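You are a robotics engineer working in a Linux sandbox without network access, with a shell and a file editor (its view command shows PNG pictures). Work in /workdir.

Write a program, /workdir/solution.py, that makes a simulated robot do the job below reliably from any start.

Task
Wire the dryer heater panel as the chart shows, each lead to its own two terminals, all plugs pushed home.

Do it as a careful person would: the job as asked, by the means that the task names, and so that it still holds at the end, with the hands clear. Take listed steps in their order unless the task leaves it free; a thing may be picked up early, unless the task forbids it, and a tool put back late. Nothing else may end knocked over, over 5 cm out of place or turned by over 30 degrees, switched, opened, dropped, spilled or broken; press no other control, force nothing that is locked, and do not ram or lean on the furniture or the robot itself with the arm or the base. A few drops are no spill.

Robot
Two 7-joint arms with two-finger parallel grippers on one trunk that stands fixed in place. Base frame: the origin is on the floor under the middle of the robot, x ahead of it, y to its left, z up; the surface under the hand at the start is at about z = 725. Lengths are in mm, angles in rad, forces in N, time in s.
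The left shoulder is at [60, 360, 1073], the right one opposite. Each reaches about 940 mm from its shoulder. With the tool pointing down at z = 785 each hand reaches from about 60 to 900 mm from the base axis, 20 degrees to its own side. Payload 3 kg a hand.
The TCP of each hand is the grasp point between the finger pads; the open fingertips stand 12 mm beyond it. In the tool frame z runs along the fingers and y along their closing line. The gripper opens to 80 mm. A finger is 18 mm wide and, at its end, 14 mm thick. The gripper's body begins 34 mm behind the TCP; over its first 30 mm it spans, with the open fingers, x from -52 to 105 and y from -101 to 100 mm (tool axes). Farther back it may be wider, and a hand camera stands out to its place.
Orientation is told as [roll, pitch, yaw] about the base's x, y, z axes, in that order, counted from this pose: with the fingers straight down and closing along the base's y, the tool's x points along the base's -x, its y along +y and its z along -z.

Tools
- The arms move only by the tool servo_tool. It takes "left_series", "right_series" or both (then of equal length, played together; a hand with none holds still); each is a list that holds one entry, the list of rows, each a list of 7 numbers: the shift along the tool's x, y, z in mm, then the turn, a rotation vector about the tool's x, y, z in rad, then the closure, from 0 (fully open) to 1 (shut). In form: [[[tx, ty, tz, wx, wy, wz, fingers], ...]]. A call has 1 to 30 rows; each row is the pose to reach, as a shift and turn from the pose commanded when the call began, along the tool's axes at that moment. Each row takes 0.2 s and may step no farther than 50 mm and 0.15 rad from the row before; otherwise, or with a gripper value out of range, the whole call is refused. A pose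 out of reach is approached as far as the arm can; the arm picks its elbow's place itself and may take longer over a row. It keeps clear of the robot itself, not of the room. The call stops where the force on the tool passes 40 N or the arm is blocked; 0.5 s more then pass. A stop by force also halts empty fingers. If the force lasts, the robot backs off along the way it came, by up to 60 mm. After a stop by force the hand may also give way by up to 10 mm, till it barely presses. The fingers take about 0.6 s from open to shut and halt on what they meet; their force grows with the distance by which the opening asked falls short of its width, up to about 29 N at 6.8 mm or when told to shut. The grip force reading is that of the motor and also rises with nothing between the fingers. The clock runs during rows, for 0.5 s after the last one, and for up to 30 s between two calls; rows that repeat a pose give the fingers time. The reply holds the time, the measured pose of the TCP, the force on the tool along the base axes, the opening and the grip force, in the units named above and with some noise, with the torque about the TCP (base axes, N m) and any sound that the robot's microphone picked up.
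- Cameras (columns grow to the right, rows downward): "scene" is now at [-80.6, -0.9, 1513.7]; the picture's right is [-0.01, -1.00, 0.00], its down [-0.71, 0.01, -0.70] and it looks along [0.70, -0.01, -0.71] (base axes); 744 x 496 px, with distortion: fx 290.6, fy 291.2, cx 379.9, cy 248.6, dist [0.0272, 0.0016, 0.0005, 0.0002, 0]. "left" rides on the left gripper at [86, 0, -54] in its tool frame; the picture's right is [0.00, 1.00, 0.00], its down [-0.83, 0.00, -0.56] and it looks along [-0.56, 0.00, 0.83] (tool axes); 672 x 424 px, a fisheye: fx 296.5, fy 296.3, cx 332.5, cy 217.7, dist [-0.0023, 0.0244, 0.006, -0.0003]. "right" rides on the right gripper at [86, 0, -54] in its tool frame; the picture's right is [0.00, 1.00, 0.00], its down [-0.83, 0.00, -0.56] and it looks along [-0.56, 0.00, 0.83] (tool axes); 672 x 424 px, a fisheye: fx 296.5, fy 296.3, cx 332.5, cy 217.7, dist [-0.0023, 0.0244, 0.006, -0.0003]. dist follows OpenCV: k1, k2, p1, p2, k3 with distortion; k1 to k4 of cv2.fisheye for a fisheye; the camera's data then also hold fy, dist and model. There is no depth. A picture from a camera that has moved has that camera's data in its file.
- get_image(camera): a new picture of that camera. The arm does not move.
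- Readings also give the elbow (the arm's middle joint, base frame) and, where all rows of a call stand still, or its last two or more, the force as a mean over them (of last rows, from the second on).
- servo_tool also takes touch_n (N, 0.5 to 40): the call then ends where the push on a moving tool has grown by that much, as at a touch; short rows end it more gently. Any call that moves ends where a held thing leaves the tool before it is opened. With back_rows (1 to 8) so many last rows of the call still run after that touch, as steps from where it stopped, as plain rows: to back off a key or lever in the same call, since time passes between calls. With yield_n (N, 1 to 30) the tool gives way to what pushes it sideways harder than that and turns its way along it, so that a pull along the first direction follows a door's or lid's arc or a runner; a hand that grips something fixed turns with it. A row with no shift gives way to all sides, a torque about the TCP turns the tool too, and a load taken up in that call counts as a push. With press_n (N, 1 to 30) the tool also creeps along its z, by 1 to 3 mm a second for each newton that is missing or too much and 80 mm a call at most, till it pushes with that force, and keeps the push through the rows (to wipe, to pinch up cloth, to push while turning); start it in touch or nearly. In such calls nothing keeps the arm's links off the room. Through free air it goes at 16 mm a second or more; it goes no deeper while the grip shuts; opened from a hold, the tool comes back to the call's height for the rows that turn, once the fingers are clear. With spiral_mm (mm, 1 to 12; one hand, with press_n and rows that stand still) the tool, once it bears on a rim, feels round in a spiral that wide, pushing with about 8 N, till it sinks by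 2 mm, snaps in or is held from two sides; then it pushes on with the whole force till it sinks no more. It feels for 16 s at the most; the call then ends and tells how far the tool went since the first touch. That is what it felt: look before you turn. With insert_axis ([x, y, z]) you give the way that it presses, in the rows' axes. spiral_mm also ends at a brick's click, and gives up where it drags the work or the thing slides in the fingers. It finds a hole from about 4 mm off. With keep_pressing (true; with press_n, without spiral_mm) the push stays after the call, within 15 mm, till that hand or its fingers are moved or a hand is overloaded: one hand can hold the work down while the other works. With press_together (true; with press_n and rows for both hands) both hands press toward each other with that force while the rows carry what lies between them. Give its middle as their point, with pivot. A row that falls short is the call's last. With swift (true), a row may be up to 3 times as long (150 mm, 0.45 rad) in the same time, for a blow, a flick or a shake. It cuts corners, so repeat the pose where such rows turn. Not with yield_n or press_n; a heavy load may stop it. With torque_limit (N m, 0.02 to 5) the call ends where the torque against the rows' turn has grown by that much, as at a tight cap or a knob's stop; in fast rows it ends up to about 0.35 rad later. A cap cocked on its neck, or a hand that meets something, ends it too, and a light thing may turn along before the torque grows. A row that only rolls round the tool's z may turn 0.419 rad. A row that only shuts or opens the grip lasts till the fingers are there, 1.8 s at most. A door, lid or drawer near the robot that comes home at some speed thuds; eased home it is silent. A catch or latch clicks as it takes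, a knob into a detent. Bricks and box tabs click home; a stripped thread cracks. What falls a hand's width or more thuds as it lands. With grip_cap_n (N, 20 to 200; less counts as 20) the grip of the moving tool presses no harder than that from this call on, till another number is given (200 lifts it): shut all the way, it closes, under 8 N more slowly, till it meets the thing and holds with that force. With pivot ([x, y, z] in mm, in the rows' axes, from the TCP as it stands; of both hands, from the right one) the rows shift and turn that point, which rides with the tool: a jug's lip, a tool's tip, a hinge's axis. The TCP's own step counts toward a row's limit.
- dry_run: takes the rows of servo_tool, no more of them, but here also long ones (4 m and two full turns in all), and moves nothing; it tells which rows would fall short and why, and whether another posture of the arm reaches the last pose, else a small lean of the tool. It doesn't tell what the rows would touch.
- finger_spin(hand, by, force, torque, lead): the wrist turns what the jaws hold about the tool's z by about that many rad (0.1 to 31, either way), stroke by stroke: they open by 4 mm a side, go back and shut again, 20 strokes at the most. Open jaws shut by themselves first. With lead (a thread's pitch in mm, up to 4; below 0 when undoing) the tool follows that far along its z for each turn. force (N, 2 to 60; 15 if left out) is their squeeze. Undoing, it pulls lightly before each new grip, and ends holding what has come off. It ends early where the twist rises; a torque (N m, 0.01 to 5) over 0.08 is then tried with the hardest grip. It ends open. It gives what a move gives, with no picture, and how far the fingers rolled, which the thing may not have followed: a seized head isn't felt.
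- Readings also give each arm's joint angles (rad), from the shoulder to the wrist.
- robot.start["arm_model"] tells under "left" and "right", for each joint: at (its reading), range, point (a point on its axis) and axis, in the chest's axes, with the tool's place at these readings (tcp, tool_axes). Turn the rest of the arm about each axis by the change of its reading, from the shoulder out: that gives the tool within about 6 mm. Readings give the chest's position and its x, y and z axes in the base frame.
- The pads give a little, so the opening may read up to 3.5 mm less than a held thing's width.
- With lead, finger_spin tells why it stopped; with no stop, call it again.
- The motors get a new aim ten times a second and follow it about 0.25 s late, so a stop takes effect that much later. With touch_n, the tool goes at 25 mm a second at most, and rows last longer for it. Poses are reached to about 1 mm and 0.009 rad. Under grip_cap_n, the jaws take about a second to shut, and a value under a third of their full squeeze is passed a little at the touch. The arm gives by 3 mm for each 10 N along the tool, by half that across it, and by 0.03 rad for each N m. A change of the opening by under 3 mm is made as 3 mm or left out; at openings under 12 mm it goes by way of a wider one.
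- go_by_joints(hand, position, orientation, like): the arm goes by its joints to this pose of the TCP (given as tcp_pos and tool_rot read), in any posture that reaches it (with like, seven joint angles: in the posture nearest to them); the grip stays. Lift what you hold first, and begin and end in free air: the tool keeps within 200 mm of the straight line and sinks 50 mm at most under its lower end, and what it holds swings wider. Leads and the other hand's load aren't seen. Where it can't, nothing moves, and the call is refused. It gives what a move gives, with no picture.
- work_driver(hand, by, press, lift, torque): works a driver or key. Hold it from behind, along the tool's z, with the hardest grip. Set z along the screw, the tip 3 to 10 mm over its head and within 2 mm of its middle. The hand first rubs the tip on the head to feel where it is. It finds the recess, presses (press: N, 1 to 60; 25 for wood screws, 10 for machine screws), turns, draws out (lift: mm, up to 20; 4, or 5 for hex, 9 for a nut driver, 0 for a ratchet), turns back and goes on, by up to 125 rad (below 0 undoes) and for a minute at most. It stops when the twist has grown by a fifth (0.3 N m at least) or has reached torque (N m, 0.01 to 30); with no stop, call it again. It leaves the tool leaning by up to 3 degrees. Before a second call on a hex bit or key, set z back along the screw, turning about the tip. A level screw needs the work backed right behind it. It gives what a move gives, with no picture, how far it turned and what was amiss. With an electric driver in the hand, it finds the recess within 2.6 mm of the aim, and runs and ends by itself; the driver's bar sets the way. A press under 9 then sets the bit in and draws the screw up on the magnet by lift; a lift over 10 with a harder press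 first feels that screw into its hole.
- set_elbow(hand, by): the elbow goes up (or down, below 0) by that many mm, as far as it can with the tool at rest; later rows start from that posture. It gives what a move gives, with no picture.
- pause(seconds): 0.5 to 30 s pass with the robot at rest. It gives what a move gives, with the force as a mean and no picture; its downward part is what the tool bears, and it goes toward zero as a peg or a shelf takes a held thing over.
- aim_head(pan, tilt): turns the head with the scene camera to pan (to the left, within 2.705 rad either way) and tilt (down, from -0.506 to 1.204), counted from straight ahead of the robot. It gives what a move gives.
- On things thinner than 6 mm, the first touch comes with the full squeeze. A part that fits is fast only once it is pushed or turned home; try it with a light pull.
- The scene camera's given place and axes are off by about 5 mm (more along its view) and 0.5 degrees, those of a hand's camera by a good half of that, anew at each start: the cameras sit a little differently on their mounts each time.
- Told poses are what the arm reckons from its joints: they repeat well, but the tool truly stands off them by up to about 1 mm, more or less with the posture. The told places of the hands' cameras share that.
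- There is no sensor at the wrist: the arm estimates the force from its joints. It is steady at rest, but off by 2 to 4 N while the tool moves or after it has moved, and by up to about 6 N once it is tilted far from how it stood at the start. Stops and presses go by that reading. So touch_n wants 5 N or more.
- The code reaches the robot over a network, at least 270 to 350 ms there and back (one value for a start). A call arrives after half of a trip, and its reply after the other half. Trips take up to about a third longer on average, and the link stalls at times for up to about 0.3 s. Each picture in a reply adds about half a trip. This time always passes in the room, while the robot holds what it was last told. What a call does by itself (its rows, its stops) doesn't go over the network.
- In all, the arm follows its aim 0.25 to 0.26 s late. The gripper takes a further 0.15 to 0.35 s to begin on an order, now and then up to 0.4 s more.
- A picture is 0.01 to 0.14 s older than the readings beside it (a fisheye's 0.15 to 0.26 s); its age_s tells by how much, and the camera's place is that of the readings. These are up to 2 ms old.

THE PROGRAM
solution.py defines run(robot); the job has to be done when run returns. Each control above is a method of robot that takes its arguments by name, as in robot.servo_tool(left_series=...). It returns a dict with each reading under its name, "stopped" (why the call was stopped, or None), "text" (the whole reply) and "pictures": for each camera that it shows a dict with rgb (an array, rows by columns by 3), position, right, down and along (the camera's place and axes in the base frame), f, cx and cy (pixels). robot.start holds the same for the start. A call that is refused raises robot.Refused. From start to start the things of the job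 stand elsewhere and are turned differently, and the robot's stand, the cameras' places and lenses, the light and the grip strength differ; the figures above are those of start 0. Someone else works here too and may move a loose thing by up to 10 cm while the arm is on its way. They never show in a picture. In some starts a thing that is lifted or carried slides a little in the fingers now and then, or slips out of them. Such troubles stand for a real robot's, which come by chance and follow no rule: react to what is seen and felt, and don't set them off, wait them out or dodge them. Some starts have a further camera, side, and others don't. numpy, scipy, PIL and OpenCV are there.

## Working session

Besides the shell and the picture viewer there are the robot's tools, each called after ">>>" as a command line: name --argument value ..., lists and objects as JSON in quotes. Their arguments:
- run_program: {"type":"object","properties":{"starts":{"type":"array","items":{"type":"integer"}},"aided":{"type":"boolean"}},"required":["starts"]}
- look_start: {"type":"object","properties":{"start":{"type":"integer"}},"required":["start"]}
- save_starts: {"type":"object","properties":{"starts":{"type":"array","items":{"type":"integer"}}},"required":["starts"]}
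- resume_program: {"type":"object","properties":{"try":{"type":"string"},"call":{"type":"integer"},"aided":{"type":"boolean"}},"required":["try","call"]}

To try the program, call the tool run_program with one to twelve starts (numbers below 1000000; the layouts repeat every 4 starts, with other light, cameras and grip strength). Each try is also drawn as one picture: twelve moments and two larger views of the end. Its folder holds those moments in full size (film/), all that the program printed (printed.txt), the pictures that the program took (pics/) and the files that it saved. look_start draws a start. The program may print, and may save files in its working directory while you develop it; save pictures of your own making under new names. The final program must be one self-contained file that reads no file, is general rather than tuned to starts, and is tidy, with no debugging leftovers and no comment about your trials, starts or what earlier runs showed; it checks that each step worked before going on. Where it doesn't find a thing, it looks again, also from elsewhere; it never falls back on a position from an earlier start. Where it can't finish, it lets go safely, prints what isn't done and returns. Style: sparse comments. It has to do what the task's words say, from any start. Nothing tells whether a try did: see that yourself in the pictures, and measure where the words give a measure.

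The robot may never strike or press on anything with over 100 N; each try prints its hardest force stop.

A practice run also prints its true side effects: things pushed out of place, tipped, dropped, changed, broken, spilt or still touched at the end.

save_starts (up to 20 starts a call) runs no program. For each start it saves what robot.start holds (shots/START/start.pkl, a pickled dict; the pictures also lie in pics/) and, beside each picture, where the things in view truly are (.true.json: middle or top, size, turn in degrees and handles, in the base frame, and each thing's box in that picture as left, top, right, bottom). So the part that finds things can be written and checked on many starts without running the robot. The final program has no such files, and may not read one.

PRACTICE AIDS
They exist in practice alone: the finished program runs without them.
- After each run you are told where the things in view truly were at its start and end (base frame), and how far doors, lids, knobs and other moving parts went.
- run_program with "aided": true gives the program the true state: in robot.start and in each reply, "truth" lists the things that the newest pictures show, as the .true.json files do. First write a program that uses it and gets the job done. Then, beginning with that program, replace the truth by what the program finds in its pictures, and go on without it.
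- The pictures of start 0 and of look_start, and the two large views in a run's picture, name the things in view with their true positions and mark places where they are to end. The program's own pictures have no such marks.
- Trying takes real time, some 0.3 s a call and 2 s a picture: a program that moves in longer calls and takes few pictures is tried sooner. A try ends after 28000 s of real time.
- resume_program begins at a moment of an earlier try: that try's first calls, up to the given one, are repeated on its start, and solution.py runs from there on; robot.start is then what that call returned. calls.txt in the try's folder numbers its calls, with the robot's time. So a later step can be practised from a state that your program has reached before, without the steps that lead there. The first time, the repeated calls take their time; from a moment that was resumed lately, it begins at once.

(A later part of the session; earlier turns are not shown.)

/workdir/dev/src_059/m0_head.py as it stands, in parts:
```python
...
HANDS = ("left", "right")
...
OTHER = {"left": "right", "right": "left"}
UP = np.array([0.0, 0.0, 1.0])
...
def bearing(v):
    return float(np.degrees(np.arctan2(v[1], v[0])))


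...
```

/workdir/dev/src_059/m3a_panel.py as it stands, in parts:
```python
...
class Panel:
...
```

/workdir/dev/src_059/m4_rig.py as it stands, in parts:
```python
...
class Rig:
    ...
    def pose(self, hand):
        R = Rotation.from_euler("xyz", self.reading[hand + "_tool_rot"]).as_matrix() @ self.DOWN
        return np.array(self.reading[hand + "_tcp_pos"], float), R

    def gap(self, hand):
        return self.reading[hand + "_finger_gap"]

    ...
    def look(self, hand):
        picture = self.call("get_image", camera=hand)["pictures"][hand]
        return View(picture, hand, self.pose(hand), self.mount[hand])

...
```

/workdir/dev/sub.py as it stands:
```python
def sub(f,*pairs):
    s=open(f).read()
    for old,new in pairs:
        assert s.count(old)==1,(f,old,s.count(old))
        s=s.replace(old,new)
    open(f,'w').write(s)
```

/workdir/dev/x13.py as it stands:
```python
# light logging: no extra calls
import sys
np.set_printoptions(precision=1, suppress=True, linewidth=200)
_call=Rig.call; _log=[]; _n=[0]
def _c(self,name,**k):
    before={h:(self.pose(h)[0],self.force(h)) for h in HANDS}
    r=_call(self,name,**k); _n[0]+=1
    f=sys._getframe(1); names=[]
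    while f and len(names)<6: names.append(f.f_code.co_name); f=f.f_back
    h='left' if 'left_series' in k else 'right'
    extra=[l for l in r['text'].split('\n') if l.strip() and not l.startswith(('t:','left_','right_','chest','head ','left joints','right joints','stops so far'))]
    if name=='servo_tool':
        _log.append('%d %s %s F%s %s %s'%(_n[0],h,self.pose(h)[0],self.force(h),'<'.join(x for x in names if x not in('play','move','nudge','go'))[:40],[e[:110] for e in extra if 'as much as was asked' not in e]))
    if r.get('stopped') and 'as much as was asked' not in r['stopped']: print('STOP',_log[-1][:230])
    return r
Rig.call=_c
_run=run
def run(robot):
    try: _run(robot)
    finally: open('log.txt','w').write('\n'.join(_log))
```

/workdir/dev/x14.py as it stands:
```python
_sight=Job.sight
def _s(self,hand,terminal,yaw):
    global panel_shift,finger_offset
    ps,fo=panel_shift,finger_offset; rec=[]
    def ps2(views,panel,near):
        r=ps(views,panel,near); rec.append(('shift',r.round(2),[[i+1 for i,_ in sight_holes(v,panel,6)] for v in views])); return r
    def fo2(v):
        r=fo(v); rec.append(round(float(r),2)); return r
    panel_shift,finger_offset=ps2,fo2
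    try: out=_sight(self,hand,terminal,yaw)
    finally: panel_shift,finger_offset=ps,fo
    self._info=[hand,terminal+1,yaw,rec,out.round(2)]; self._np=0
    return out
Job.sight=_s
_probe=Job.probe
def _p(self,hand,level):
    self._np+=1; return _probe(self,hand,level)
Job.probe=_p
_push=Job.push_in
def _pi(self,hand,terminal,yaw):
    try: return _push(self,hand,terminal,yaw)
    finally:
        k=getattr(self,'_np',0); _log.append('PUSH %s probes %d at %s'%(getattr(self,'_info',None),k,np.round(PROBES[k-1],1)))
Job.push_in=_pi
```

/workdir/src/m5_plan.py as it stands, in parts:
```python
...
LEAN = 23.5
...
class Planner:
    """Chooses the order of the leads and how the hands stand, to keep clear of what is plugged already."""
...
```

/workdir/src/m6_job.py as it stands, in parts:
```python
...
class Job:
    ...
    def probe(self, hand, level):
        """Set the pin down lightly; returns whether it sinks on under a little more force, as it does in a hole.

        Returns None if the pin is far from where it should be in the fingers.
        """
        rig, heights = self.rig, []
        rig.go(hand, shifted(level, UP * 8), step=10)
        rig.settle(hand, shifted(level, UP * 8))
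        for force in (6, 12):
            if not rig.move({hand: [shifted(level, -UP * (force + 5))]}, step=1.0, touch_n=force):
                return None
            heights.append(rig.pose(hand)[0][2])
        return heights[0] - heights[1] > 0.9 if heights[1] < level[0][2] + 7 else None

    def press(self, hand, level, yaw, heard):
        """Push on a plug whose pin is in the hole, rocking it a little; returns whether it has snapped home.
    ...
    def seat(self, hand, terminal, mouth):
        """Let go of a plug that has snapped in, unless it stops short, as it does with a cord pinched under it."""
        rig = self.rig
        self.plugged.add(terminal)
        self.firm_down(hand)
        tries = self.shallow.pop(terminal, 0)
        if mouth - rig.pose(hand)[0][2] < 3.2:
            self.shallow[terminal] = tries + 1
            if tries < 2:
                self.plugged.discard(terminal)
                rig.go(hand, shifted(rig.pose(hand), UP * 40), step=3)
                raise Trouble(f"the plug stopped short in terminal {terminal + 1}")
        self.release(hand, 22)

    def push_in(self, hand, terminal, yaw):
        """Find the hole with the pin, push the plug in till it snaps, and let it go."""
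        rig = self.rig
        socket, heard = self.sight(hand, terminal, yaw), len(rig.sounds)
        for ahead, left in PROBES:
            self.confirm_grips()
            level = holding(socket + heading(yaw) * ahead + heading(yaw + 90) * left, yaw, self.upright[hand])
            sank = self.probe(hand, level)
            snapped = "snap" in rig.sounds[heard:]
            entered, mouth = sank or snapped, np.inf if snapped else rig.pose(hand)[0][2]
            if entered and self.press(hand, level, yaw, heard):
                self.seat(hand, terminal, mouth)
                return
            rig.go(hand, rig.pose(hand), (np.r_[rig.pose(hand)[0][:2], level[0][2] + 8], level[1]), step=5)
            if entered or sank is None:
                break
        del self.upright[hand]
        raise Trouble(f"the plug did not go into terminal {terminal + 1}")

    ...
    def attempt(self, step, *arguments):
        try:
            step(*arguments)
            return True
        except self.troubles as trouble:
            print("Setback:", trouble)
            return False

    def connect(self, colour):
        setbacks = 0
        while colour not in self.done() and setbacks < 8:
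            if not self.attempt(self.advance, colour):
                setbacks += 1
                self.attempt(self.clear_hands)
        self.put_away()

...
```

>>> run_program --starts '[600,601,602,603,604,605,606,607,608,609,610,611]'

```text
start 600: the program ran to its end; ended at 1805 s after 863 calls; force stops 0; side effects: none; picture: runs/064_start600/film.png
truly, at the start (base frame, mm): red lead middle [766.0, -243.0, 728.0]; red plug middle [640.0, -283.0, 730.0], turned -173.0 degrees; red plug middle [883.0, -176.0, 730.0], turned -150.0 degrees; orange lead middle [742.0, 393.0, 728.0]; orange plug middle [609.0, 413.0, 730.0], turned 178.0 degrees; orange plug middle [875.0, 375.0, 730.0], turned 164.0 degrees; yellow lead middle [787.0, 302.0, 728.0]; yellow plug middle [652.0, 296.0, 730.0], turned -171.0 degrees; yellow plug middle [921.0, 310.0, 730.0], turned 176.0 degrees; blue lead middle [693.0, 272.0, 728.0]; blue plug middle [559.0, 267.0, 730.0], turned -170.0 degrees; blue plug middle [828.0, 278.0, 730.0], turned 177.0 degrees; purple lead middle [790.0, -241.0, 729.0]; purple plug middle [658.0, -212.0, 730.0], turned 160.0 degrees; purple plug middle [923.0, -261.0, 730.0], turned -174.0 degrees; white lead middle [792.0, -363.0, 728.0]
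truly, at the end (base frame, mm): red lead middle [705.0, 89.0, 788.0]; red plug middle [690.0, 161.0, 773.0], turned 61.0 degrees; red plug middle [690.0, 49.0, 772.0], turned 151.0 degrees; orange lead middle [754.0, -25.0, 818.0]; orange plug middle [690.0, 11.0, 772.0], turned 25.0 degrees; orange plug middle [790.0, -101.0, 772.0], turned -72.0 degrees; yellow lead middle [746.0, -106.0, 818.0]; yellow plug middle [690.0, -139.0, 772.0], turned 19.0 degrees; yellow plug middle [790.0, -139.0, 772.0], turned -93.0 degrees; blue lead middle [744.0, -66.0, 805.0]; blue plug middle [690.0, -101.0, 772.0], turned -57.0 degrees; blue plug middle [790.0, 11.0, 772.0], turned -97.0 degrees; purple lead middle [790.0, 99.0, 841.0]; purple plug middle [790.0, 49.0, 773.0], turned 77.0 degrees; purple plug middle [790.0, 162.0, 773.0], turned 60.0 degrees; white lead middle [749.0, 174.0, 828.0]
variant B
Setback: the plug stopped short in terminal 7
Setback: the plug stopped short in terminal 12
All leads are plugged in as the chart shows.

start 601: the program ran to its end; ended at 1740 s after 851 calls; force stops 0; side effects: none; picture: runs/064_start601/film.png
truly, at the start (base frame, mm): red lead middle [771.0, -229.0, 729.0]; red plug middle [646.0, -280.0, 730.0], turned -166.0 degrees; red plug middle [895.0, -177.0, 730.0], turned -156.0 degrees; orange lead middle [770.0, 429.0, 728.0]; orange plug middle [636.0, 444.0, 730.0], turned -180.0 degrees; orange plug middle [904.0, 416.0, 730.0], turned 167.0 degrees; yellow lead middle [689.0, 289.0, 728.0]; yellow plug middle [554.0, 296.0, 730.0], turned -177.0 degrees; yellow plug middle [823.0, 283.0, 730.0], turned 170.0 degrees; blue lead middle [754.0, 327.0, 728.0]; blue plug middle [619.0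, 333.0, 730.0], turned -175.0 degrees; blue plug middle [889.0, 323.0, 730.0], turned 172.0 degrees; purple lead middle [765.0, -235.0, 728.0]; purple plug middle [632.0, -218.0, 730.0], turned -171.0 degrees; purple plug middle [898.0, -251.0, 730.0], turned 172.0 degrees; white lead middle [678.0, -359.0, 728.0]
truly, at the end (base frame, mm): red lead middle [696.0, 89.0, 793.0]; red plug middle [691.0, 161.0, 773.0], turned 37.0 degrees; red plug middle [690.0, 49.0, 772.0], turned 152.0 degrees; orange lead middle [756.0, -29.0, 819.0]; orange plug middle [690.0, 11.0, 772.0], turned 42.0 degrees; orange plug middle [790.0, -102.0, 773.0], turned -69.0 degrees; yellow lead middle [745.0, -106.0, 816.0]; yellow plug middle [690.0, -139.0, 772.0], turned 33.0 degrees; yellow plug middle [790.0, -139.0, 772.0], turned -90.0 degrees; blue lead middle [749.0, -66.0, 806.0]; blue plug middle [690.0, -101.0, 772.0], turned -39.0 degrees; blue plug middle [790.0, 11.0, 773.0], turned -104.0 degrees; purple lead middle [793.0, 98.0, 841.0]; purple plug middle [790.0, 49.0, 772.0], turned 76.0 degrees; purple plug middle [790.0, 161.0, 772.0], turned 73.0 degrees; white lead middle [751.0, 171.0, 826.0]
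variant B
All leads are plugged in as the chart shows.

start 602: the program ran to its end; ended at 1688 s after 824 calls; force stops 0; side effects: none; picture: runs/064_start602/film.png
truly, at the start (base frame, mm): red lead middle [756.0, -323.0, 729.0]; red plug middle [631.0, -273.0, 730.0], turned 160.0 degrees; red plug middle [883.0, -367.0, 730.0], turned 164.0 degrees; orange lead middle [797.0, 425.0, 728.0]; orange plug middle [662.0, 429.0, 730.0], turned -175.0 degrees; orange plug middle [932.0, 421.0, 730.0], turned 171.0 degrees; yellow lead middle [703.0, 267.0, 728.0]; yellow plug middle [570.0, 246.0, 730.0], turned -165.0 degrees; yellow plug middle [836.0, 288.0, 730.0], turned -178.0 degrees; blue lead middle [772.0, 308.0, 728.0]; blue plug middle [638.0, 325.0, 730.0], turned -180.0 degrees; blue plug middle [906.0, 292.0, 730.0], turned 167.0 degrees; purple lead middle [679.0, -211.0, 728.0]; purple plug middle [548.0, -180.0, 730.0], turned 173.0 degrees; purple plug middle [811.0, -241.0, 730.0], turned 160.0 degrees; white lead middle [773.0, -304.0, 728.0]
truly, at the end (base frame, mm): red lead middle [701.0, 89.0, 786.0]; red plug middle [690.0, 161.0, 772.0], turned 58.0 degrees; red plug middle [690.0, 49.0, 772.0], turned 150.0 degrees; orange lead middle [758.0, -26.0, 819.0]; orange plug middle [690.0, 11.0, 772.0], turned 20.0 degrees; orange plug middle [790.0, -101.0, 772.0], turned -69.0 degrees; yellow lead middle [749.0, -106.0, 815.0]; yellow plug middle [690.0, -139.0, 772.0], turned -1.0 degrees; yellow plug middle [790.0, -139.0, 772.0], turned -89.0 degrees; blue lead middle [744.0, -64.0, 805.0]; blue plug middle [690.0, -101.0, 772.0], turned -71.0 degrees; blue plug middle [790.0, 11.0, 773.0], turned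 -97.0 degrees; purple lead middle [791.0, 97.0, 842.0]; purple plug middle [790.0, 49.0, 772.0], turned 98.0 degrees; purple plug middle [790.0, 160.0, 773.0], turned 61.0 degrees; white lead middle [754.0, 173.0, 826.0]
variant B
All leads are plugged in as the chart shows.

start 603: the program ran to its end; ended at 1684 s after 821 calls; force stops 0; side effects: none; picture: runs/064_start603/film.png
truly, at the start (base frame, mm): red lead middle [679.0, -275.0, 728.0]; red plug middle [545.0, -266.0, 730.0], turned -177.0 degrees; red plug middle [814.0, -281.0, 730.0], turned 172.0 degrees; orange lead middle [766.0, 412.0, 728.0]; orange plug middle [635.0, 443.0, 730.0], turned 173.0 degrees; orange plug middle [898.0, 383.0, 730.0], turned 160.0 degrees; yellow lead middle [751.0, 272.0, 728.0]; yellow plug middle [620.0, 303.0, 730.0], turned 173.0 degrees; yellow plug middle [882.0, 241.0, 730.0], turned 159.0 degrees; blue lead middle [695.0, 376.0, 728.0]; blue plug middle [572.0, 431.0, 730.0], turned 164.0 degrees; blue plug middle [819.0, 323.0, 730.0], turned 151.0 degrees; purple lead middle [735.0, -226.0, 728.0]; purple plug middle [601.0, -219.0, 730.0], turned -176.0 degrees; purple plug middle [870.0, -232.0, 730.0], turned 170.0 degrees; white lead middle [707.0, -358.0, 728.0]
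truly, at the end (base frame, mm): red lead middle [713.0, 123.0, 809.0]; red plug middle [690.0, 161.0, 772.0], turned 59.0 degrees; red plug middle [690.0, 49.0, 772.0], turned 83.0 degrees; orange lead middle [756.0, -31.0, 826.0]; orange plug middle [690.0, 11.0, 772.0], turned -27.0 degrees; orange plug middle [790.0, -101.0, 772.0], turned -65.0 degrees; yellow lead middle [745.0, -110.0, 824.0]; yellow plug middle [690.0, -139.0, 772.0], turned 30.0 degrees; yellow plug middle [790.0, -139.0, 772.0], turned -94.0 degrees; blue lead middle [747.0, -55.0, 823.0]; blue plug middle [690.0, -101.0, 772.0], turned -49.0 degrees; blue plug middle [790.0, 11.0, 772.0], turned -100.0 degrees; purple lead middle [794.0, 98.0, 840.0]; purple plug middle [790.0, 49.0, 772.0], turned 99.0 degrees; purple plug middle [790.0, 161.0, 772.0], turned 59.0 degrees; white lead middle [752.0, 170.0, 812.0]
variant A2
All leads are plugged in as the chart shows.

start 604: the program ran to its end; ended at 1688 s after 834 calls; force stops 0; side effects: none; picture: runs/064_start604/film.png
truly, at the start (base frame, mm): red lead middle [766.0, -244.0, 728.0]; red plug middle [640.0, -283.0, 730.0], turned -173.0 degrees; red plug middle [882.0, -177.0, 730.0], turned -150.0 degrees; orange lead middle [742.0, 393.0, 728.0]; orange plug middle [609.0, 413.0, 730.0], turned 178.0 degrees; orange plug middle [875.0, 374.0, 730.0], turned 164.0 degrees; yellow lead middle [787.0, 302.0, 728.0]; yellow plug middle [652.0, 296.0, 730.0], turned -171.0 degrees; yellow plug middle [921.0, 309.0, 730.0], turned 176.0 degrees; blue lead middle [694.0, 272.0, 728.0]; blue plug middle [559.0, 267.0, 730.0], turned -170.0 degrees; blue plug middle [828.0, 278.0, 730.0], turned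 177.0 degrees; purple lead middle [790.0, -241.0, 729.0]; purple plug middle [658.0, -212.0, 730.0], turned 160.0 degrees; purple plug middle [923.0, -261.0, 730.0], turned -174.0 degrees; white lead middle [792.0, -363.0, 728.0]
truly, at the end (base frame, mm): red lead middle [701.0, 90.0, 786.0]; red plug middle [690.0, 161.0, 772.0], turned 60.0 degrees; red plug middle [691.0, 49.0, 773.0], turned 150.0 degrees; orange lead middle [751.0, -25.0, 820.0]; orange plug middle [690.0, 11.0, 772.0], turned 26.0 degrees; orange plug middle [790.0, -101.0, 773.0], turned -61.0 degrees; yellow lead middle [749.0, -105.0, 815.0]; yellow plug middle [690.0, -139.0, 772.0], turned 38.0 degrees; yellow plug middle [790.0, -139.0, 772.0], turned -93.0 degrees; blue lead middle [748.0, -66.0, 807.0]; blue plug middle [690.0, -101.0, 772.0], turned -49.0 degrees; blue plug middle [790.0, 11.0, 773.0], turned -92.0 degrees; purple lead middle [794.0, 98.0, 840.0]; purple plug middle [790.0, 49.0, 772.0], turned 42.0 degrees; purple plug middle [790.0, 161.0, 772.0], turned 60.0 degrees; white lead middle [750.0, 173.0, 828.0]
variant B
Setback: the plug stopped short in terminal 3
All leads are plugged in as the chart shows.

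start 605: the program ran to its end; ended at 1703 s after 814 calls; force stops 0; side effects: none; picture: runs/064_start605/film.png
truly, at the start (base frame, mm): red lead middle [771.0, -229.0, 729.0]; red plug middle [646.0, -280.0, 730.0], turned -166.0 degrees; red plug middle [895.0, -177.0, 730.0], turned -156.0 degrees; orange lead middle [770.0, 429.0, 728.0]; orange plug middle [636.0, 444.0, 730.0], turned -180.0 degrees; orange plug middle [904.0, 416.0, 730.0], turned 167.0 degrees; yellow lead middle [689.0, 289.0, 728.0]; yellow plug middle [554.0, 296.0, 730.0], turned -177.0 degrees; yellow plug middle [823.0, 283.0, 730.0], turned 170.0 degrees; blue lead middle [754.0, 327.0, 728.0]; blue plug middle [619.0, 333.0, 730.0], turned -175.0 degrees; blue plug middle [889.0, 323.0, 730.0], turned 172.0 degrees; purple lead middle [765.0, -235.0, 728.0]; purple plug middle [632.0, -218.0, 730.0], turned -171.0 degrees; purple plug middle [898.0, -251.0, 730.0], turned 172.0 degrees; white lead middle [678.0, -359.0, 728.0]
truly, at the end (base frame, mm): red lead middle [693.0, 87.0, 787.0]; red plug middle [690.0, 161.0, 772.0], turned 44.0 degrees; red plug middle [690.0, 49.0, 772.0], turned 123.0 degrees; orange lead middle [749.0, -30.0, 827.0]; orange plug middle [689.0, 11.0, 772.0], turned -24.0 degrees; orange plug middle [790.0, -101.0, 772.0], turned -70.0 degrees; yellow lead middle [744.0, -109.0, 823.0]; yellow plug middle [689.0, -140.0, 773.0], turned 17.0 degrees; yellow plug middle [790.0, -139.0, 772.0], turned -85.0 degrees; blue lead middle [747.0, -57.0, 821.0]; blue plug middle [690.0, -101.0, 772.0], turned -38.0 degrees; blue plug middle [790.0, 11.0, 772.0], turned -104.0 degrees; purple lead middle [805.0, 105.0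, 838.0]; purple plug middle [790.0, 49.0, 772.0], turned 65.0 degrees; purple plug middle [790.0, 161.0, 772.0], turned 76.0 degrees; white lead middle [743.0, 172.0, 829.0]
variant D
All leads are plugged in as the chart shows.

start 606: the program ran to its end; ended at 1691 s after 838 calls; force stops 0; side effects: none; picture: runs/064_start606/film.png
truly, at the start (base frame, mm): red lead middle [756.0, -323.0, 729.0]; red plug middle [631.0, -273.0, 730.0], turned 160.0 degrees; red plug middle [883.0, -367.0, 730.0], turned 164.0 degrees; orange lead middle [797.0, 425.0, 728.0]; orange plug middle [662.0, 429.0, 730.0], turned -175.0 degrees; orange plug middle [932.0, 421.0, 730.0], turned 171.0 degrees; yellow lead middle [703.0, 267.0, 728.0]; yellow plug middle [570.0, 246.0, 730.0], turned -165.0 degrees; yellow plug middle [836.0, 288.0, 730.0], turned -178.0 degrees; blue lead middle [772.0, 308.0, 728.0]; blue plug middle [638.0, 325.0, 730.0], turned -180.0 degrees; blue plug middle [906.0, 292.0, 730.0], turned 167.0 degrees; purple lead middle [679.0, -211.0, 728.0]; purple plug middle [548.0, -180.0, 730.0], turned 173.0 degrees; purple plug middle [811.0, -241.0, 730.0], turned 160.0 degrees; white lead middle [773.0, -304.0, 728.0]
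truly, at the end (base frame, mm): red lead middle [711.0, 124.0, 801.0]; red plug middle [690.0, 161.0, 772.0], turned 47.0 degrees; red plug middle [690.0, 49.0, 772.0], turned 120.0 degrees; orange lead middle [748.0, -32.0, 827.0]; orange plug middle [689.0, 11.0, 773.0], turned -47.0 degrees; orange plug middle [790.0, -101.0, 772.0], turned -74.0 degrees; yellow lead middle [743.0, -110.0, 824.0]; yellow plug middle [690.0, -139.0, 772.0], turned 24.0 degrees; yellow plug middle [790.0, -139.0, 772.0], turned -89.0 degrees; blue lead middle [743.0, -42.0, 822.0]; blue plug middle [690.0, -101.0, 772.0], turned -48.0 degrees; blue plug middle [790.0, 11.0, 772.0], turned -109.0 degrees; purple lead middle [793.0, 101.0, 842.0]; purple plug middle [790.0, 49.0, 773.0], turned 67.0 degrees; purple plug middle [790.0, 161.0, 772.0], turned 60.0 degrees; white lead middle [747.0, 168.0, 802.0]
variant A2
All leads are plugged in as the chart shows.

start 607: the program ran to its end; ended at 1608 s after 796 calls; force stops 0; side effects: none; picture: runs/064_start607/film.png
truly, at the start (base frame, mm): red lead middle [679.0, -275.0, 728.0]; red plug middle [545.0, -266.0, 730.0], turned -177.0 degrees; red plug middle [814.0, -281.0, 730.0], turned 172.0 degrees; orange lead middle [766.0, 412.0, 728.0]; orange plug middle [635.0, 443.0, 730.0], turned 173.0 degrees; orange plug middle [898.0, 383.0, 730.0], turned 160.0 degrees; yellow lead middle [751.0, 272.0, 728.0]; yellow plug middle [620.0, 303.0, 730.0], turned 173.0 degrees; yellow plug middle [882.0, 241.0, 730.0], turned 159.0 degrees; blue lead middle [695.0, 376.0, 728.0]; blue plug middle [572.0, 431.0, 730.0], turned 164.0 degrees; blue plug middle [819.0, 323.0, 730.0], turned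 151.0 degrees; purple lead middle [735.0, -226.0, 728.0]; purple plug middle [601.0, -219.0, 730.0], turned -176.0 degrees; purple plug middle [870.0, -232.0, 730.0], turned 170.0 degrees; white lead middle [707.0, -358.0, 728.0]
truly, at the end (base frame, mm): red lead middle [692.0, 87.0, 786.0]; red plug middle [690.0, 160.0, 773.0], turned 35.0 degrees; red plug middle [690.0, 49.0, 772.0], turned 122.0 degrees; orange lead middle [756.0, -31.0, 826.0]; orange plug middle [690.0, 11.0, 772.0], turned -23.0 degrees; orange plug middle [790.0, -101.0, 772.0], turned -68.0 degrees; yellow lead middle [746.0, -107.0, 821.0]; yellow plug middle [690.0, -139.0, 772.0], turned 24.0 degrees; yellow plug middle [790.0, -139.0, 772.0], turned -89.0 degrees; blue lead middle [747.0, -54.0, 820.0]; blue plug middle [690.0, -101.0, 772.0], turned -53.0 degrees; blue plug middle [790.0, 11.0, 772.0], turned -100.0 degrees; purple lead middle [795.0, 106.0, 841.0]; purple plug middle [790.0, 49.0, 772.0], turned 77.0 degrees; purple plug middle [790.0, 161.0, 773.0], turned 60.0 degrees; white lead middle [747.0, 172.0, 828.0]
variant D
All leads are plugged in as the chart shows.

start 608: the program ran to its end; ended at 1624 s after 802 calls; force stops 0; side effects: none; picture: runs/064_start608/film.png
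truly, at the start (base frame, mm): red lead middle [766.0, -244.0, 728.0]; red plug middle [640.0, -283.0, 730.0], turned -173.0 degrees; red plug middle [882.0, -177.0, 730.0], turned -150.0 degrees; orange lead middle [742.0, 393.0, 728.0]; orange plug middle [609.0, 413.0, 730.0], turned 178.0 degrees; orange plug middle [875.0, 374.0, 730.0], turned 164.0 degrees; yellow lead middle [787.0, 302.0, 728.0]; yellow plug middle [652.0, 296.0, 730.0], turned -171.0 degrees; yellow plug middle [921.0, 309.0, 730.0], turned 176.0 degrees; blue lead middle [694.0, 272.0, 728.0]; blue plug middle [559.0, 267.0, 730.0], turned -170.0 degrees; blue plug middle [828.0, 278.0, 730.0], turned 177.0 degrees; purple lead middle [790.0, -241.0, 729.0]; purple plug middle [658.0, -212.0, 730.0], turned 160.0 degrees; purple plug middle [923.0, -261.0, 730.0], turned -174.0 degrees; white lead middle [792.0, -363.0, 728.0]
truly, at the end (base frame, mm): red lead middle [696.0, 88.0, 787.0]; red plug middle [690.0, 161.0, 773.0], turned 57.0 degrees; red plug middle [690.0, 48.0, 772.0], turned 122.0 degrees; orange lead middle [749.0, -30.0, 829.0]; orange plug middle [690.0, 11.0, 772.0], turned -23.0 degrees; orange plug middle [790.0, -101.0, 773.0], turned -77.0 degrees; yellow lead middle [747.0, -107.0, 819.0]; yellow plug middle [690.0, -139.0, 772.0], turned 3.0 degrees; yellow plug middle [790.0, -139.0, 773.0], turned -83.0 degrees; blue lead middle [743.0, -42.0, 823.0]; blue plug middle [690.0, -101.0, 772.0], turned -38.0 degrees; blue plug middle [790.0, 11.0, 772.0], turned -101.0 degrees; purple lead middle [803.0, 106.0, 839.0]; purple plug middle [790.0, 49.0, 772.0], turned 67.0 degrees; purple plug middle [790.0, 161.0, 772.0], turned 78.0 degrees; white lead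 middle [748.0, 171.0, 826.0]
variant D
All leads are plugged in as the chart shows.

start 609: the program ran to its end; ended at 1777 s after 833 calls; force stops 1, the hardest at 40 N; side effects: none; picture: runs/064_start609/film.png
truly, at the start (base frame, mm): red lead middle [771.0, -229.0, 729.0]; red plug middle [646.0, -280.0, 730.0], turned -166.0 degrees; red plug middle [895.0, -177.0, 730.0], turned -156.0 degrees; orange lead middle [770.0, 429.0, 728.0]; orange plug middle [636.0, 444.0, 730.0], turned -180.0 degrees; orange plug middle [904.0, 416.0, 730.0], turned 167.0 degrees; yellow lead middle [689.0, 289.0, 728.0]; yellow plug middle [554.0, 296.0, 730.0], turned -177.0 degrees; yellow plug middle [823.0, 283.0, 730.0], turned 170.0 degrees; blue lead middle [754.0, 327.0, 728.0]; blue plug middle [619.0, 333.0, 730.0], turned -175.0 degrees; blue plug middle [889.0, 323.0, 730.0], turned 172.0 degrees; purple lead middle [765.0, -235.0, 728.0]; purple plug middle [632.0, -218.0, 730.0], turned -171.0 degrees; purple plug middle [898.0, -251.0, 730.0], turned 172.0 degrees; white lead middle [678.0, -359.0, 728.0]
truly, at the end (base frame, mm): red lead middle [701.0, 88.0, 787.0]; red plug middle [690.0, 161.0, 772.0], turned 39.0 degrees; red plug middle [691.0, 49.0, 773.0], turned 152.0 degrees; orange lead middle [756.0, -26.0, 819.0]; orange plug middle [691.0, 11.0, 772.0], turned 19.0 degrees; orange plug middle [790.0, -101.0, 772.0], turned -69.0 degrees; yellow lead middle [746.0, -105.0, 816.0]; yellow plug middle [690.0, -139.0, 772.0], turned 28.0 degrees; yellow plug middle [790.0, -139.0, 772.0], turned -92.0 degrees; blue lead middle [747.0, -67.0, 806.0]; blue plug middle [690.0, -101.0, 772.0], turned -40.0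 degrees; blue plug middle [790.0, 11.0, 772.0], turned -100.0 degrees; purple lead middle [792.0, 97.0, 842.0]; purple plug middle [790.0, 49.0, 772.0], turned 78.0 degrees; purple plug middle [790.0, 160.0, 773.0], turned 73.0 degrees; white lead middle [745.0, 172.0, 826.0]
variant B
STOP 45 right [ 673.7 -218.3  737.2] F[ 0.7 -2.5  0.7] fingers<grasp<lift<advance<attempt ['stopped in row 1 (right hand): the force on the tool passed its limit at 40 N (the readings are from after the']
Setback: the plug stopped short in terminal 4
All leads are plugged in as the chart shows.

start 610: the program ran to its end; ended at 1650 s after 792 calls; force stops 0; side effects: none; picture: runs/064_start610/film.png
truly, at the start (base frame, mm): red lead middle [756.0, -323.0, 729.0]; red plug middle [631.0, -273.0, 730.0], turned 160.0 degrees; red plug middle [883.0, -367.0, 730.0], turned 164.0 degrees; orange lead middle [797.0, 425.0, 728.0]; orange plug middle [662.0, 429.0, 730.0], turned -175.0 degrees; orange plug middle [932.0, 421.0, 730.0], turned 171.0 degrees; yellow lead middle [703.0, 267.0, 728.0]; yellow plug middle [570.0, 246.0, 730.0], turned -165.0 degrees; yellow plug middle [836.0, 289.0, 730.0], turned -178.0 degrees; blue lead middle [772.0, 308.0, 728.0]; blue plug middle [638.0, 325.0, 730.0], turned -180.0 degrees; blue plug middle [906.0, 292.0, 730.0], turned 167.0 degrees; purple lead middle [679.0, -211.0, 728.0]; purple plug middle [548.0, -180.0, 730.0], turned 173.0 degrees; purple plug middle [811.0, -241.0, 730.0], turned 160.0 degrees; white lead middle [773.0, -304.0, 728.0]
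truly, at the end (base frame, mm): red lead middle [697.0, 88.0, 794.0]; red plug middle [690.0, 161.0, 772.0], turned 36.0 degrees; red plug middle [691.0, 49.0, 773.0], turned 152.0 degrees; orange lead middle [757.0, -27.0, 820.0]; orange plug middle [690.0, 11.0, 772.0], turned 24.0 degrees; orange plug middle [790.0, -100.0, 773.0], turned -71.0 degrees; yellow lead middle [744.0, -106.0, 815.0]; yellow plug middle [689.0, -139.0, 772.0], turned 35.0 degrees; yellow plug middle [790.0, -139.0, 772.0], turned -79.0 degrees; blue lead middle [751.0, -68.0, 808.0]; blue plug middle [690.0, -101.0, 772.0], turned -46.0 degrees; blue plug middle [790.0, 11.0, 772.0], turned -101.0 degrees; purple lead middle [791.0, 99.0, 842.0]; purple plug middle [790.0, 49.0, 772.0], turned 76.0 degrees; purple plug middle [790.0, 160.0, 772.0], turned 62.0 degrees; white lead middle [746.0, 172.0, 827.0]
variant B
All leads are plugged in as the chart shows.

start 611: the program ran to its end; ended at 1663 s after 805 calls; force stops 0; side effects: none; picture: runs/064_start611/film.png
truly, at the start (base frame, mm): red lead middle [679.0, -275.0, 728.0]; red plug middle [545.0, -266.0, 730.0], turned -177.0 degrees; red plug middle [814.0, -281.0, 730.0], turned 172.0 degrees; orange lead middle [766.0, 412.0, 728.0]; orange plug middle [635.0, 443.0, 730.0], turned 173.0 degrees; orange plug middle [898.0, 383.0, 730.0], turned 160.0 degrees; yellow lead middle [751.0, 272.0, 728.0]; yellow plug middle [620.0, 303.0, 730.0], turned 173.0 degrees; yellow plug middle [882.0, 241.0, 730.0], turned 159.0 degrees; blue lead middle [695.0, 376.0, 728.0]; blue plug middle [572.0, 431.0, 730.0], turned 164.0 degrees; blue plug middle [819.0, 323.0, 730.0], turned 151.0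 degrees; purple lead middle [735.0, -226.0, 728.0]; purple plug middle [601.0, -219.0, 730.0], turned -176.0 degrees; purple plug middle [870.0, -232.0, 730.0], turned 170.0 degrees; white lead middle [707.0, -358.0, 728.0]
truly, at the end (base frame, mm): red lead middle [710.0, 124.0, 811.0]; red plug middle [690.0, 161.0, 772.0], turned 45.0 degrees; red plug middle [690.0, 49.0, 772.0], turned 120.0 degrees; orange lead middle [750.0, -30.0, 826.0]; orange plug middle [690.0, 11.0, 772.0], turned -24.0 degrees; orange plug middle [790.0, -101.0, 772.0], turned -66.0 degrees; yellow lead middle [743.0, -107.0, 820.0]; yellow plug middle [689.0, -139.0, 772.0], turned 27.0 degrees; yellow plug middle [790.0, -139.0, 773.0], turned -87.0 degrees; blue lead middle [748.0, -60.0, 816.0]; blue plug middle [690.0, -101.0, 772.0], turned -67.0 degrees; blue plug middle [790.0, 11.0, 772.0], turned -99.0 degrees; purple lead middle [793.0, 98.0, 840.0]; purple plug middle [790.0, 49.0, 772.0], turned 75.0 degrees; purple plug middle [790.0, 161.0, 772.0], turned 61.0 degrees; white lead middle [754.0, 171.0, 819.0]
variant A
All leads are plugged in as the chart shows.
```

```bash
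cd /workdir; cat > dev/t39.py <<'EOF'
import re,sys,glob,numpy as np
out=[]
for f in sorted(glob.glob(sys.argv[1]+'/log.txt')):
    L=open(f).read().split('\n'); blk=[]
    for l in L:
        if l.startswith('PUSH'):
            z=lambda s: float(re.search(r'\[\s*(\S+)\s+(\S+)\s+(\S+?)\s*\]',s).group(3))
            pr=[b for b in blk if ' probe<' in b]; fd=[b for b in blk if ' firm_down<' in b or ' press<' in b]
            if pr and fd:
                pull=any(' seat<' in b for b in blk)
                out.append((z(pr[-1])-z(fd[-1]),pull,f,l[:30],blk[blk.index(pr[-1])-1:]))
            blk=[]
        else: blk.append(l)
s=np.array([o[0] for o in out]); print(len(s),np.sort(s)[:14].round(1),np.median(s))
for o in sorted(out,key=lambda o:o[0])[:int(sys.argv[2])]:
    print(o[:4]); print('\n'.join(re.sub(r'<push_in.*?\[',' [',b)[:130] for b in o[4]))
EOF
python3 dev/t39.py 'runs/064_*' 4
```

```text
148 [0.  0.1 0.5 0.5 0.5 0.7 0.8 0.8 1.4 1.4 1.8 1.9 2.9 4. ] 4.899999999999977
(0.0, False, 'runs/064_start607/log.txt', "PUSH ['left', 3, -30.0, [-0.11")
641 left [685.8  51.4 789. ] F[ 0.5 -0.8  2.7] probe<_p []
642 left [686.   51.3 780.9] F[-0.4 -0.7  3.2] probe<_p ['heard: snap']
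643 left [686.2  51.3 781. ] F[-1.1  0.6  7.6] firm_down<seat []
644 left [686.1  51.3 780.9] F[-0.4  1.3 12.2] firm_down<seat []
645 left [686.   51.4 780.9] F[-2.2  2.3 18. ] firm_down<seat []
646 left [686.   51.4 780.8] F[-1.8  0.7 19.1] firm_down<seat []
647 left [686.   51.5 780.8] F[ 3.5 -1.9  9.3] firm_down<seat []
648 left [686.1  51.4 780.9] F[1.2 0.1 6.8] firm_down<seat []
649 left [686.   51.4 780.8] F[-0.2 -0.7  1.2] fingers<release<seat []
(0.10000000000002274, False, 'runs/064_start610/log.txt', "PUSH ['left', 5, -40.0, [0.46,")
387 left [685.3 -98.5 792.4] F[0.8 0.9 5.1] probe<_p []
388 left [685.8 -98.9 784.7] F[2.9 0.6 2.6] probe<_p ['heard: snap']
389 left [685.8 -98.9 784.7] F[ 0.1 -0.1  8.1] firm_down<seat []
390 left [685.7 -98.9 784.7] F[-1.4  1.3 13. ] firm_down<seat []
391 left [685.6 -98.8 784.7] F[-1.   1.8 17.1] firm_down<seat []
392 left [685.6 -98.8 784.6] F[-1.5  2.4 19.1] firm_down<seat []
393 left [685.4 -98.5 784.5] F[ 2.2 -2.2 10.4] firm_down<seat []
394 left [685.4 -98.5 784.6] F[ 0.5 -0.5  7.9] firm_down<seat []
395 left [685.3 -98.4 784.4] F[0.3 0.7 2.5] fingers<release<seat []
(0.5, False, 'runs/064_start604/log.txt', "PUSH ['right', 1, 10.0, [1.13,")
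272 right [686.9 198.9 792.5] F[-0.6 -2.   3.3] probe<_p []
273 right [686.8 198.8 785.3] F[ 2.9  3.  -4.1] probe<_p ['heard: snap']
274 right [686.9 198.9 785.3] F[-2.  -1.4  1.4] firm_down<seat []
275 right [686.8 198.8 785.3] F[-0.6 -0.2  4.7] firm_down<seat []
276 right [686.7 198.7 784.8] F[-2.5 -2.6  8.4] firm_down<seat []
277 right [686.6 198.7 784.8] F[-1.3 -3.1 12. ] firm_down<seat []
278 right [686.5 198.6 784.8] F[-2.3 -2.9 16.1] firm_down<seat []
279 right [686.4 198.5 784.7] F[-1.4 -1.4 17.7] firm_down<seat []
280 right [686.5 198.5 784.7] F[-2.2 -2.7 20.9] firm_down<seat []
281 right [686.4 198.3 784.7] F[3.2 4.1 9.7] firm_down<seat []
282 right [686.4 198.3 784.7] F[3.5 2.  7.4] firm_down<seat []
283 right [686.5 198.4 784.7] F[0.7 0.6 8.3] firm_down<seat []
284 right [686.6 198.4 784.8] F[-1.2  0.2  6. ] firm_down<seat []
285 right [686.5 198.3 784.7] F[ 0.3 -1.7  0.5] fingers<release<seat []
(0.5, False, 'runs/064_start604/log.txt', "PUSH ['left', 5, -40.0, [1.0, ")
408 left [686.2 -98.1 793. ] F[ 0.6 -0.5  3.8] probe<_p []
409 left [686.  -97.9 786. ] F[ 0.2  0.1 -2.7] probe<_p ['heard: snap']
410 left [686.  -97.9 786.2] F[-2.3  1.8  0.2] firm_down<seat []
411 left [685.8 -97.8 786.2] F[-0.2  1.6  6.6] firm_down<seat []
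412 left [686.2 -97.8 785.5] F[-1.6  2.9 10.4] firm_down<seat []
413 left [686.2 -97.8 785.5] F[-2.1  2.1 14.3] firm_down<seat []
414 left [686.1 -97.7 785.5] F[-0.2  0.4 18.3] firm_down<seat []
415 left [686.2 -97.7 785.5] F[ 2.9 -2.1  9.8] firm_down<seat []
416 left [686.3 -97.8 785.5] F[0.4 0.3 7.9] firm_down<seat []
417 left [686.2 -97.8 785.5] F[-1.   0.8  2.5] fingers<release<seat []
```

```bash
cd /workdir; sed -i 's/^for o in sorted(out.*/for o in [o for o in out if o[1]]:/' dev/t39.py; python3 dev/t39.py 'runs/064_*' 4; grep -h -A3 -B8 "^45 right" runs/064_start609/log.txt | cut -c1-200
```

```text
148 [0.  0.1 0.5 0.5 0.5 0.7 0.8 0.8 1.4 1.4 1.8 1.9 2.9 4. ] 4.899999999999977
(2.8999999999999773, True, 'runs/064_start600/log.txt', "PUSH ['left', 7, -90.0, [0.36,")
238 left [789.8 203.1 789.8] F[-0.8  2.4  2.7] probe<_p []
239 left [789.8 203.4 785. ] F[ 0.7  1.6 -2.6] probe<_p []
240 left [789.8 203.4 785. ] F[-1.8  2.3  3.7] press []
241 left [790.  203.5 784.2] F[-1.3  3.6  7.5] press []
242 left [790.  203.3 782.1] F[-2.6  5.5  9.4] press ['heard: snap']
243 left [790.  203.4 782.1] F[-0.3  1.5 13.5] firm_down<seat []
244 left [790.  203.4 782.1] F[-2.8  2.  19.3] firm_down<seat []
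245 left [790.  203.4 782.1] F[ 1.7 -0.3  9.7] firm_down<seat []
246 left [789.9 203.4 782.1] F[ 3.6 -0.4  6. ] firm_down<seat []
247 left [790.  203.3 782.1] F[0.1 2.2 4.9] firm_down<seat []
248 left [790.2 203.  823.1] F[1.6 0.  0.8] seat ['heard: pop']
(1.7999999999999545, True, 'runs/064_start600/log.txt', "PUSH ['right', 12, 90.0, [-0.5")
792 right [ 789.9 -143.8  789.7] F[1.6 1.5 3.7] probe<_p []
793 right [ 790.1 -143.8  784.3] F[ 3.   2.4 -2.4] probe<_p []
794 right [ 790.1 -143.8  784.3] F[1.3 1.6 2.6] press []
795 right [ 790.1 -143.9  783.9] F[-0.4  1.6  8. ] press ['heard: snap']
796 right [ 790.  -143.9  782.5] F[-1.6  1.3 10.8] firm_down<seat []
797 right [ 790.1 -143.9  782.5] F[-5.  -0.9 16.5] firm_down<seat []
798 right [ 789.9 -144.   782.4] F[-0.4  1.  18.7] firm_down<seat []
799 right [ 789.8 -144.   782.5] F[ 3.8  0.3 10.2] firm_down<seat []
800 right [ 789.9 -143.9  782.5] F[2.2 0.3 7.2] firm_down<seat []
801 right [ 789.5 -144.1  824.2] F[ 1.2  2.3 -0.3] seat ['heard: pop']
(1.3999999999999773, True, 'runs/064_start604/log.txt', "PUSH ['left', 3, 0.0, [1.22, 1")
539 left [685.3  48.9 794.4] F[ 0.5 -1.6  2.8] probe<_p []
540 left [685.6  48.7 788.5] F[ 1.4 -1.3 -3.6] probe<_p []
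541 left [685.6  48.7 788.6] F[-0.4 -0.5  2. ] press []
542 left [685.4  48.7 788.2] F[ 1.6 -0.7  8.2] press ['heard: snap']
543 left [685.4  48.8 787.2] F[-1.7  0.7 12.1] firm_down<seat []
544 left [685.4  48.7 787.2] F[-3.6  1.7 17.4] firm_down<seat []
545 left [685.2  48.8 787.1] F[-2.2  1.8 20.4] firm_down<seat []
546 left [685.1  48.9 787.1] F[ 4.9 -3.   8.1] firm_down<seat []
547 left [685.2  48.9 787.1] F[ 2.3 -1.7  5.8] firm_down<seat []
548 left [685.2  48.6 829.2] F[-0.1 -0.6  1.7] seat ['heard: pop']
(1.8999999999999773, True, 'runs/064_start609/log.txt', "PUSH ['left', 4, 30.0, [0.75, ")
659 left [687.1   8.7 790.8] F[4.1 0.7 3.2] probe<_p []
660 left [686.8   8.8 784.8] F[ 4.5  0.7 -2.6] probe<_p []
661 left [686.8   9.  784.9] F[2.  1.4 2.8] press []
662 left [686.9   8.9 784.2] F[1.3 4.8 8.7] press ['heard: snap']
663 left [686.8   9.1 782.9] F[ 0.9  3.6 11.5] firm_down<seat []
664 left [686.7   9.1 782.9] F[-0.4  3.4 16.3] firm_down<seat []
665 left [686.7   9.2 782.9] F[-1.1  2.8 19.3] firm_down<seat []
666 left [686.7   9.3 782.9] F[ 3.8 -2.3  7.6] firm_down<seat []
667 left [686.8   9.3 782.9] F[ 1.4 -0.9  7.1] firm_down<seat []
668 left [686.5   9.4 824.9] F[ 3.6  1.5 -1.9] seat ['heard: pop']
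29 left [519.7 380.5 998. ] F[ 2.6 -0.9  0.5] park<study_chart<attempt []
31 left [ 520.2  380.2 1000. ] F[ 2.4 -0.2  0. ] fingers<find_lead<lift<advance<attempt []
35 right [ 520.  -379.9 1000. ] F[-0.4 -0.2 -0.7] fingers<find_lead<lift<advance<attempt []
39 right [ 682.6 -219.5  886.9] F[ 0.3 -1.6 -0.4] grasp<lift<advance []
41 right [ 674.  -217.8  759.3] F[ 1.1  0.2 -0.5] grasp<lift<advance []
42 right [ 673.1 -218.   737.3] F[-0.2 -0.4  4.8] grasp<lift<advance<attempt []
43 right [ 673.2 -218.   737.3] F[-2.  -0.5  8.9] grasp<lift<advance<attempt []
44 right [ 673.2 -218.   737.3] F[0.  0.1 4.7] ease_off<grasp<lift []
45 right [ 673.7 -218.3  737.2] F[ 0.7 -2.5  0.7] fingers<grasp<lift<advance<attempt ['stopped in row 1 (right hand): the force on the tool passed its limit at 40 N (the readings are from after the']
46 right [ 673.8 -218.1  737.2] F[ 1.7 -1.   0.8] fingers<grasp<lift<advance<attempt []
47 right [ 660.6 -240.2  739.1] F[ 0.7 -1.   0.7] drag_clear<lift<advance []
48 right [ 660.7 -239.9  739.6] F[ 1.  -1.   0.8] fingers<release<drag_clear<lift<advance []
```

```bash
cd /workdir; cat > dev/t40.py <<'EOF'
import re,sys,glob,numpy as np
out=[]
for f in sorted(sum([glob.glob(a+'/log.txt') for a in sys.argv[1:]],[])):
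    L=open(f).read().split('\n'); blk=[]
    for l in L:
        if l.startswith('PUSH'):
            z=lambda s: float(re.search(r'\[\s*(\S+)\s+(\S+)\s+(\S+?)\s*\]',s).group(3))
            pr=[b for b in blk if ' probe<' in b]; fd=[b for b in blk if ' firm_down<' in b or ' press' in b]
            if pr and fd: out.append((z(pr[-2])-z(fd[-1]),f,l[:30],blk[blk.index(pr[-2])-1:]))
            blk=[]
        else: blk.append(l)
s=np.array([o[0] for o in out]); print(len(s),np.sort(s)[:30].round(1),np.median(s),s.max())
for o in sorted(out,key=lambda o:o[0])[:3]:
    print(o[:3]); print('\n'.join(re.sub(r'<push_in.*?\[',' [',b)[:130] for b in o[3][:8]))
EOF
python3 dev/t40.py 'runs/064_*' 'runs/058_*' 'runs/057_*' 'runs/06[0-3]_*'
```

```text
316 [6.2 7.1 7.2 7.2 7.3 7.3 7.3 7.3 7.3 7.4 7.4 7.4 7.4 7.4 7.4 7.4 7.4 7.4
 7.4 7.4 7.5 7.5 7.5 7.5 7.5 7.5 7.5 7.5 7.5 7.5] 8.399999999999977 10.699999999999932
(6.2000000000000455, 'runs/064_start606/log.txt', "PUSH ['left', 7, -90.0, [0.17,")
383 left [789.8 205.2 798.9] F[-0.2  1.4  2.3] settle<probe<_p []
384 left [789.7 205.  788.7] F[-0.3  1.4  0.1] probe<_p []
385 left [790.  205.  787.3] F[0.2 1.5 3.2] probe<_p []
386 left [790.  205.  787.3] F[-1.5  1.6  8.6] press []
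387 left [790.  205.1 787. ] F[-3.6  1.9 13.6] press []
388 left [790.  205.1 782.7] F[0.8 0.3 8. ] press ['heard: snap']
389 left [790.1 205.2 782.5] F[-5.1  1.3 14.7] firm_down<seat []
390 left [790.  205.3 782.5] F[-3.9  1.1 18.9] firm_down<seat []
(7.100000000000023, 'runs/064_start600/log.txt', "PUSH ['left', 8, -90.0, [0.3, ")
135 left [790.1 164.7 798.5] F[1.3 2.7 0.6] settle<probe<_p []
136 left [790.  165.4 788.2] F[2.6 2.4 2.6] probe<_p []
137 left [789.8 165.6 785.4] F[2.7 1.  1.8] probe<_p []
138 left [789.8 165.6 785.4] F[0.4 1.7 6.9] press []
139 left [789.9 165.6 785.4] F[-2.6  3.8 12.8] press []
140 left [789.9 165.  781.1] F[-1.8  2.3 12.2] press ['heard: snap']
141 left [789.8 165.  781.1] F[-1.2  1.9 16.3] firm_down<seat []
142 left [789.8 165.1 781.1] F[-2.1  0.5 19.8] firm_down<seat []
(7.2000000000000455, 'runs/058_start409/log.txt', "PUSH ['left', 3, 0.0, [-0.66, ")
530 left [686.8  49.6 799.7] F[-0.2 -0.4  1.5] settle<probe<_p []
531 left [687.   49.3 789. ] F[2.1 0.7 3.3] probe<_p []
532 left [686.8  48.9 786.2] F[1.9 1.  4.1] probe<_p []
533 left [686.9  48.9 786.3] F[3.2 1.3 8.6] press []
534 left [686.8  49.  786.3] F[ 1.9  1.  13.5] press []
535 left [686.4  49.3 781.8] F[ 3.6  1.6 12. ] press ['heard: snap']
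536 left [686.4  49.2 781.8] F[ 0.7  3.1 17.1] firm_down []
537 left [686.4  49.3 781.8] F[ 0.9  1.9 18.1] firm_down []
```

```bash
cd /workdir; cat > /tmp/ed.py <<'EOF'
exec(open('dev/sub.py').read())
sub('src/m6_job.py',
('''        """Set the pin down lightly; returns whether it sinks on under a little more force, as it does in a hole.
''','''        """Set the pin down lightly, then a little harder; returns the hand's two heights, which differ in a hole.
'''),
('''        return heights[0] - heights[1] > 0.9 if heights[1] < level[0][2] + 7 else None
''','''        return heights if heights[1] < level[0][2] + 7 else None
'''),
('''[0][2] < 3.2:''','''[0][2] < 6.5:'''),
('''            sank = self.probe(hand, level)
            snapped = "snap" in rig.sounds[heard:]
            entered, mouth = sank or snapped, np.inf if snapped else rig.pose(hand)[0][2]
            if entered and self.press(hand, level, yaw, heard):
                self.seat(hand, terminal, mouth)
''','''            heights = self.probe(hand, level)
            entered = "snap" in rig.sounds[heard:] or (heights and heights[0] - heights[1] > 0.9)
            if entered and self.press(hand, level, yaw, heard):
                self.seat(hand, terminal, heights[0] if heights else np.inf)
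'''),
('''            if entered or sank is None:''','''            if entered or not heights:'''))
EOF
python3 /tmp/ed.py
cat > dev/x16.py <<'EOF'
def run(robot):
    job=Job(robot); rig=job.rig
    h=min(HANDS,key=lambda h:rig.pose(h)[0][2]); p,R=rig.pose(h); yaw=bearing(R[:,2]); print(h,p,yaw,rig.gap(h),rig.gap(OTHER[h]),rig.pose(OTHER[h])[0])
    for k in HANDS:
        if rig.gap(k)<14: rig.opening[k]=0; job.hang[k]=(46,195); job.upright[k]=LEAN
    job.panel=Panel([740,29.8,761.5],0); job.wiring=dict(red=(1,2),orange=(3,10),yellow=(5,11),blue=(4,9),purple=(7,8),white=(0,6))
    job.planner=Planner(rig.arms,job.panel,job.wiring); job.plugged={8,0,6}
    level=(p-UP*8,R)
    hs=job.probe(h,level); print(hs); print(job.press(h,level,yaw,0))
    job.attempt(job.seat,h,7,hs[0]); print(rig.pose(h)[0],job.shallow,job.plugged)
    rig.look(h)
    if 7 not in job.plugged: job.connect('purple')
    print(job.shallow,job.plugged)
    job.attempt(job.inspect)
    print('\n'.join(l[:120] for l in _log if 'probe' in l or 'firm' in l or 'seat' in l or 'PUSH' in l))
EOF
./build.sh dev/x13.py dev/x14.py dev/x16.py
```

```text
1547 solution.py
```

>>> resume_program --try "runs/059_start509" --call 849

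```text
start 509: the program crashed; ended at 1771 s after 0 calls; force stops 0; side effects: heater purple lead a is still touched; heater purple lead b is still touched; heater white lead is still touched; picture: runs/065_start509/film.png
truly, at the start (base frame, mm): red lead middle [771.0, -229.0, 729.0]; red plug middle [646.0, -280.0, 730.0], turned -166.0 degrees; red plug middle [895.0, -177.0, 730.0], turned -156.0 degrees; orange lead middle [770.0, 430.0, 728.0]; orange plug middle [636.0, 444.0, 730.0], turned -180.0 degrees; orange plug middle [904.0, 416.0, 730.0], turned 167.0 degrees; yellow lead middle [689.0, 289.0, 728.0]; yellow plug middle [554.0, 296.0, 730.0], turned -177.0 degrees; yellow plug middle [823.0, 283.0, 730.0], turned 170.0 degrees; blue lead middle [754.0, 328.0, 728.0]; blue plug middle [619.0, 333.0, 730.0], turned -175.0 degrees; blue plug middle [888.0, 324.0, 730.0], turned 172.0 degrees; purple lead middle [765.0, -235.0, 728.0]; purple plug middle [632.0, -218.0, 730.0], turned -171.0 degrees; purple plug middle [898.0, -251.0, 730.0], turned 172.0 degrees; white lead middle [678.0, -359.0, 728.0]
truly, at the end (base frame, mm): red lead middle [705.0, 87.0, 793.0]; red plug middle [690.0, 161.0, 772.0], turned 53.0 degrees; red plug middle [690.0, 49.0, 772.0], turned 153.0 degrees; orange lead middle [756.0, -28.0, 821.0]; orange plug middle [690.0, 11.0, 772.0], turned 25.0 degrees; orange plug middle [790.0, -101.0, 772.0], turned -70.0 degrees; yellow lead middle [741.0, -112.0, 826.0]; yellow plug middle [690.0, -139.0, 772.0], turned 27.0 degrees; yellow plug middle [790.0, -139.0, 772.0], turned -91.0 degrees; blue lead middle [741.0, -59.0, 825.0]; blue plug middle [690.0, -101.0, 772.0], turned -71.0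 degrees; blue plug middle [790.0, 11.0, 772.0], turned -101.0 degrees; purple lead middle [773.0, 100.0, 877.0]; purple plug middle [790.0, 161.0, 788.0], turned 74.0 degrees; purple plug middle [725.0, 47.0, 871.0], turned -170.0 degrees; white lead middle [754.0, 173.0, 796.0]
left [791.3 163.8 797.1] -109.83600932657882 11.1 9.9 [723.9  45.4 880.7]
Traceback (most recent call last):
  File "solution.py", line 1541, in run
    hs=job.probe(h,level); print(hs); print(job.press(h,level,yaw,0))
  File "solution.py", line 1525, in _p
    self._np+=1; return _probe(self,hand,level)
    ^^^^^^^^
AttributeError: 'Job' object has no attribute '_np'
```

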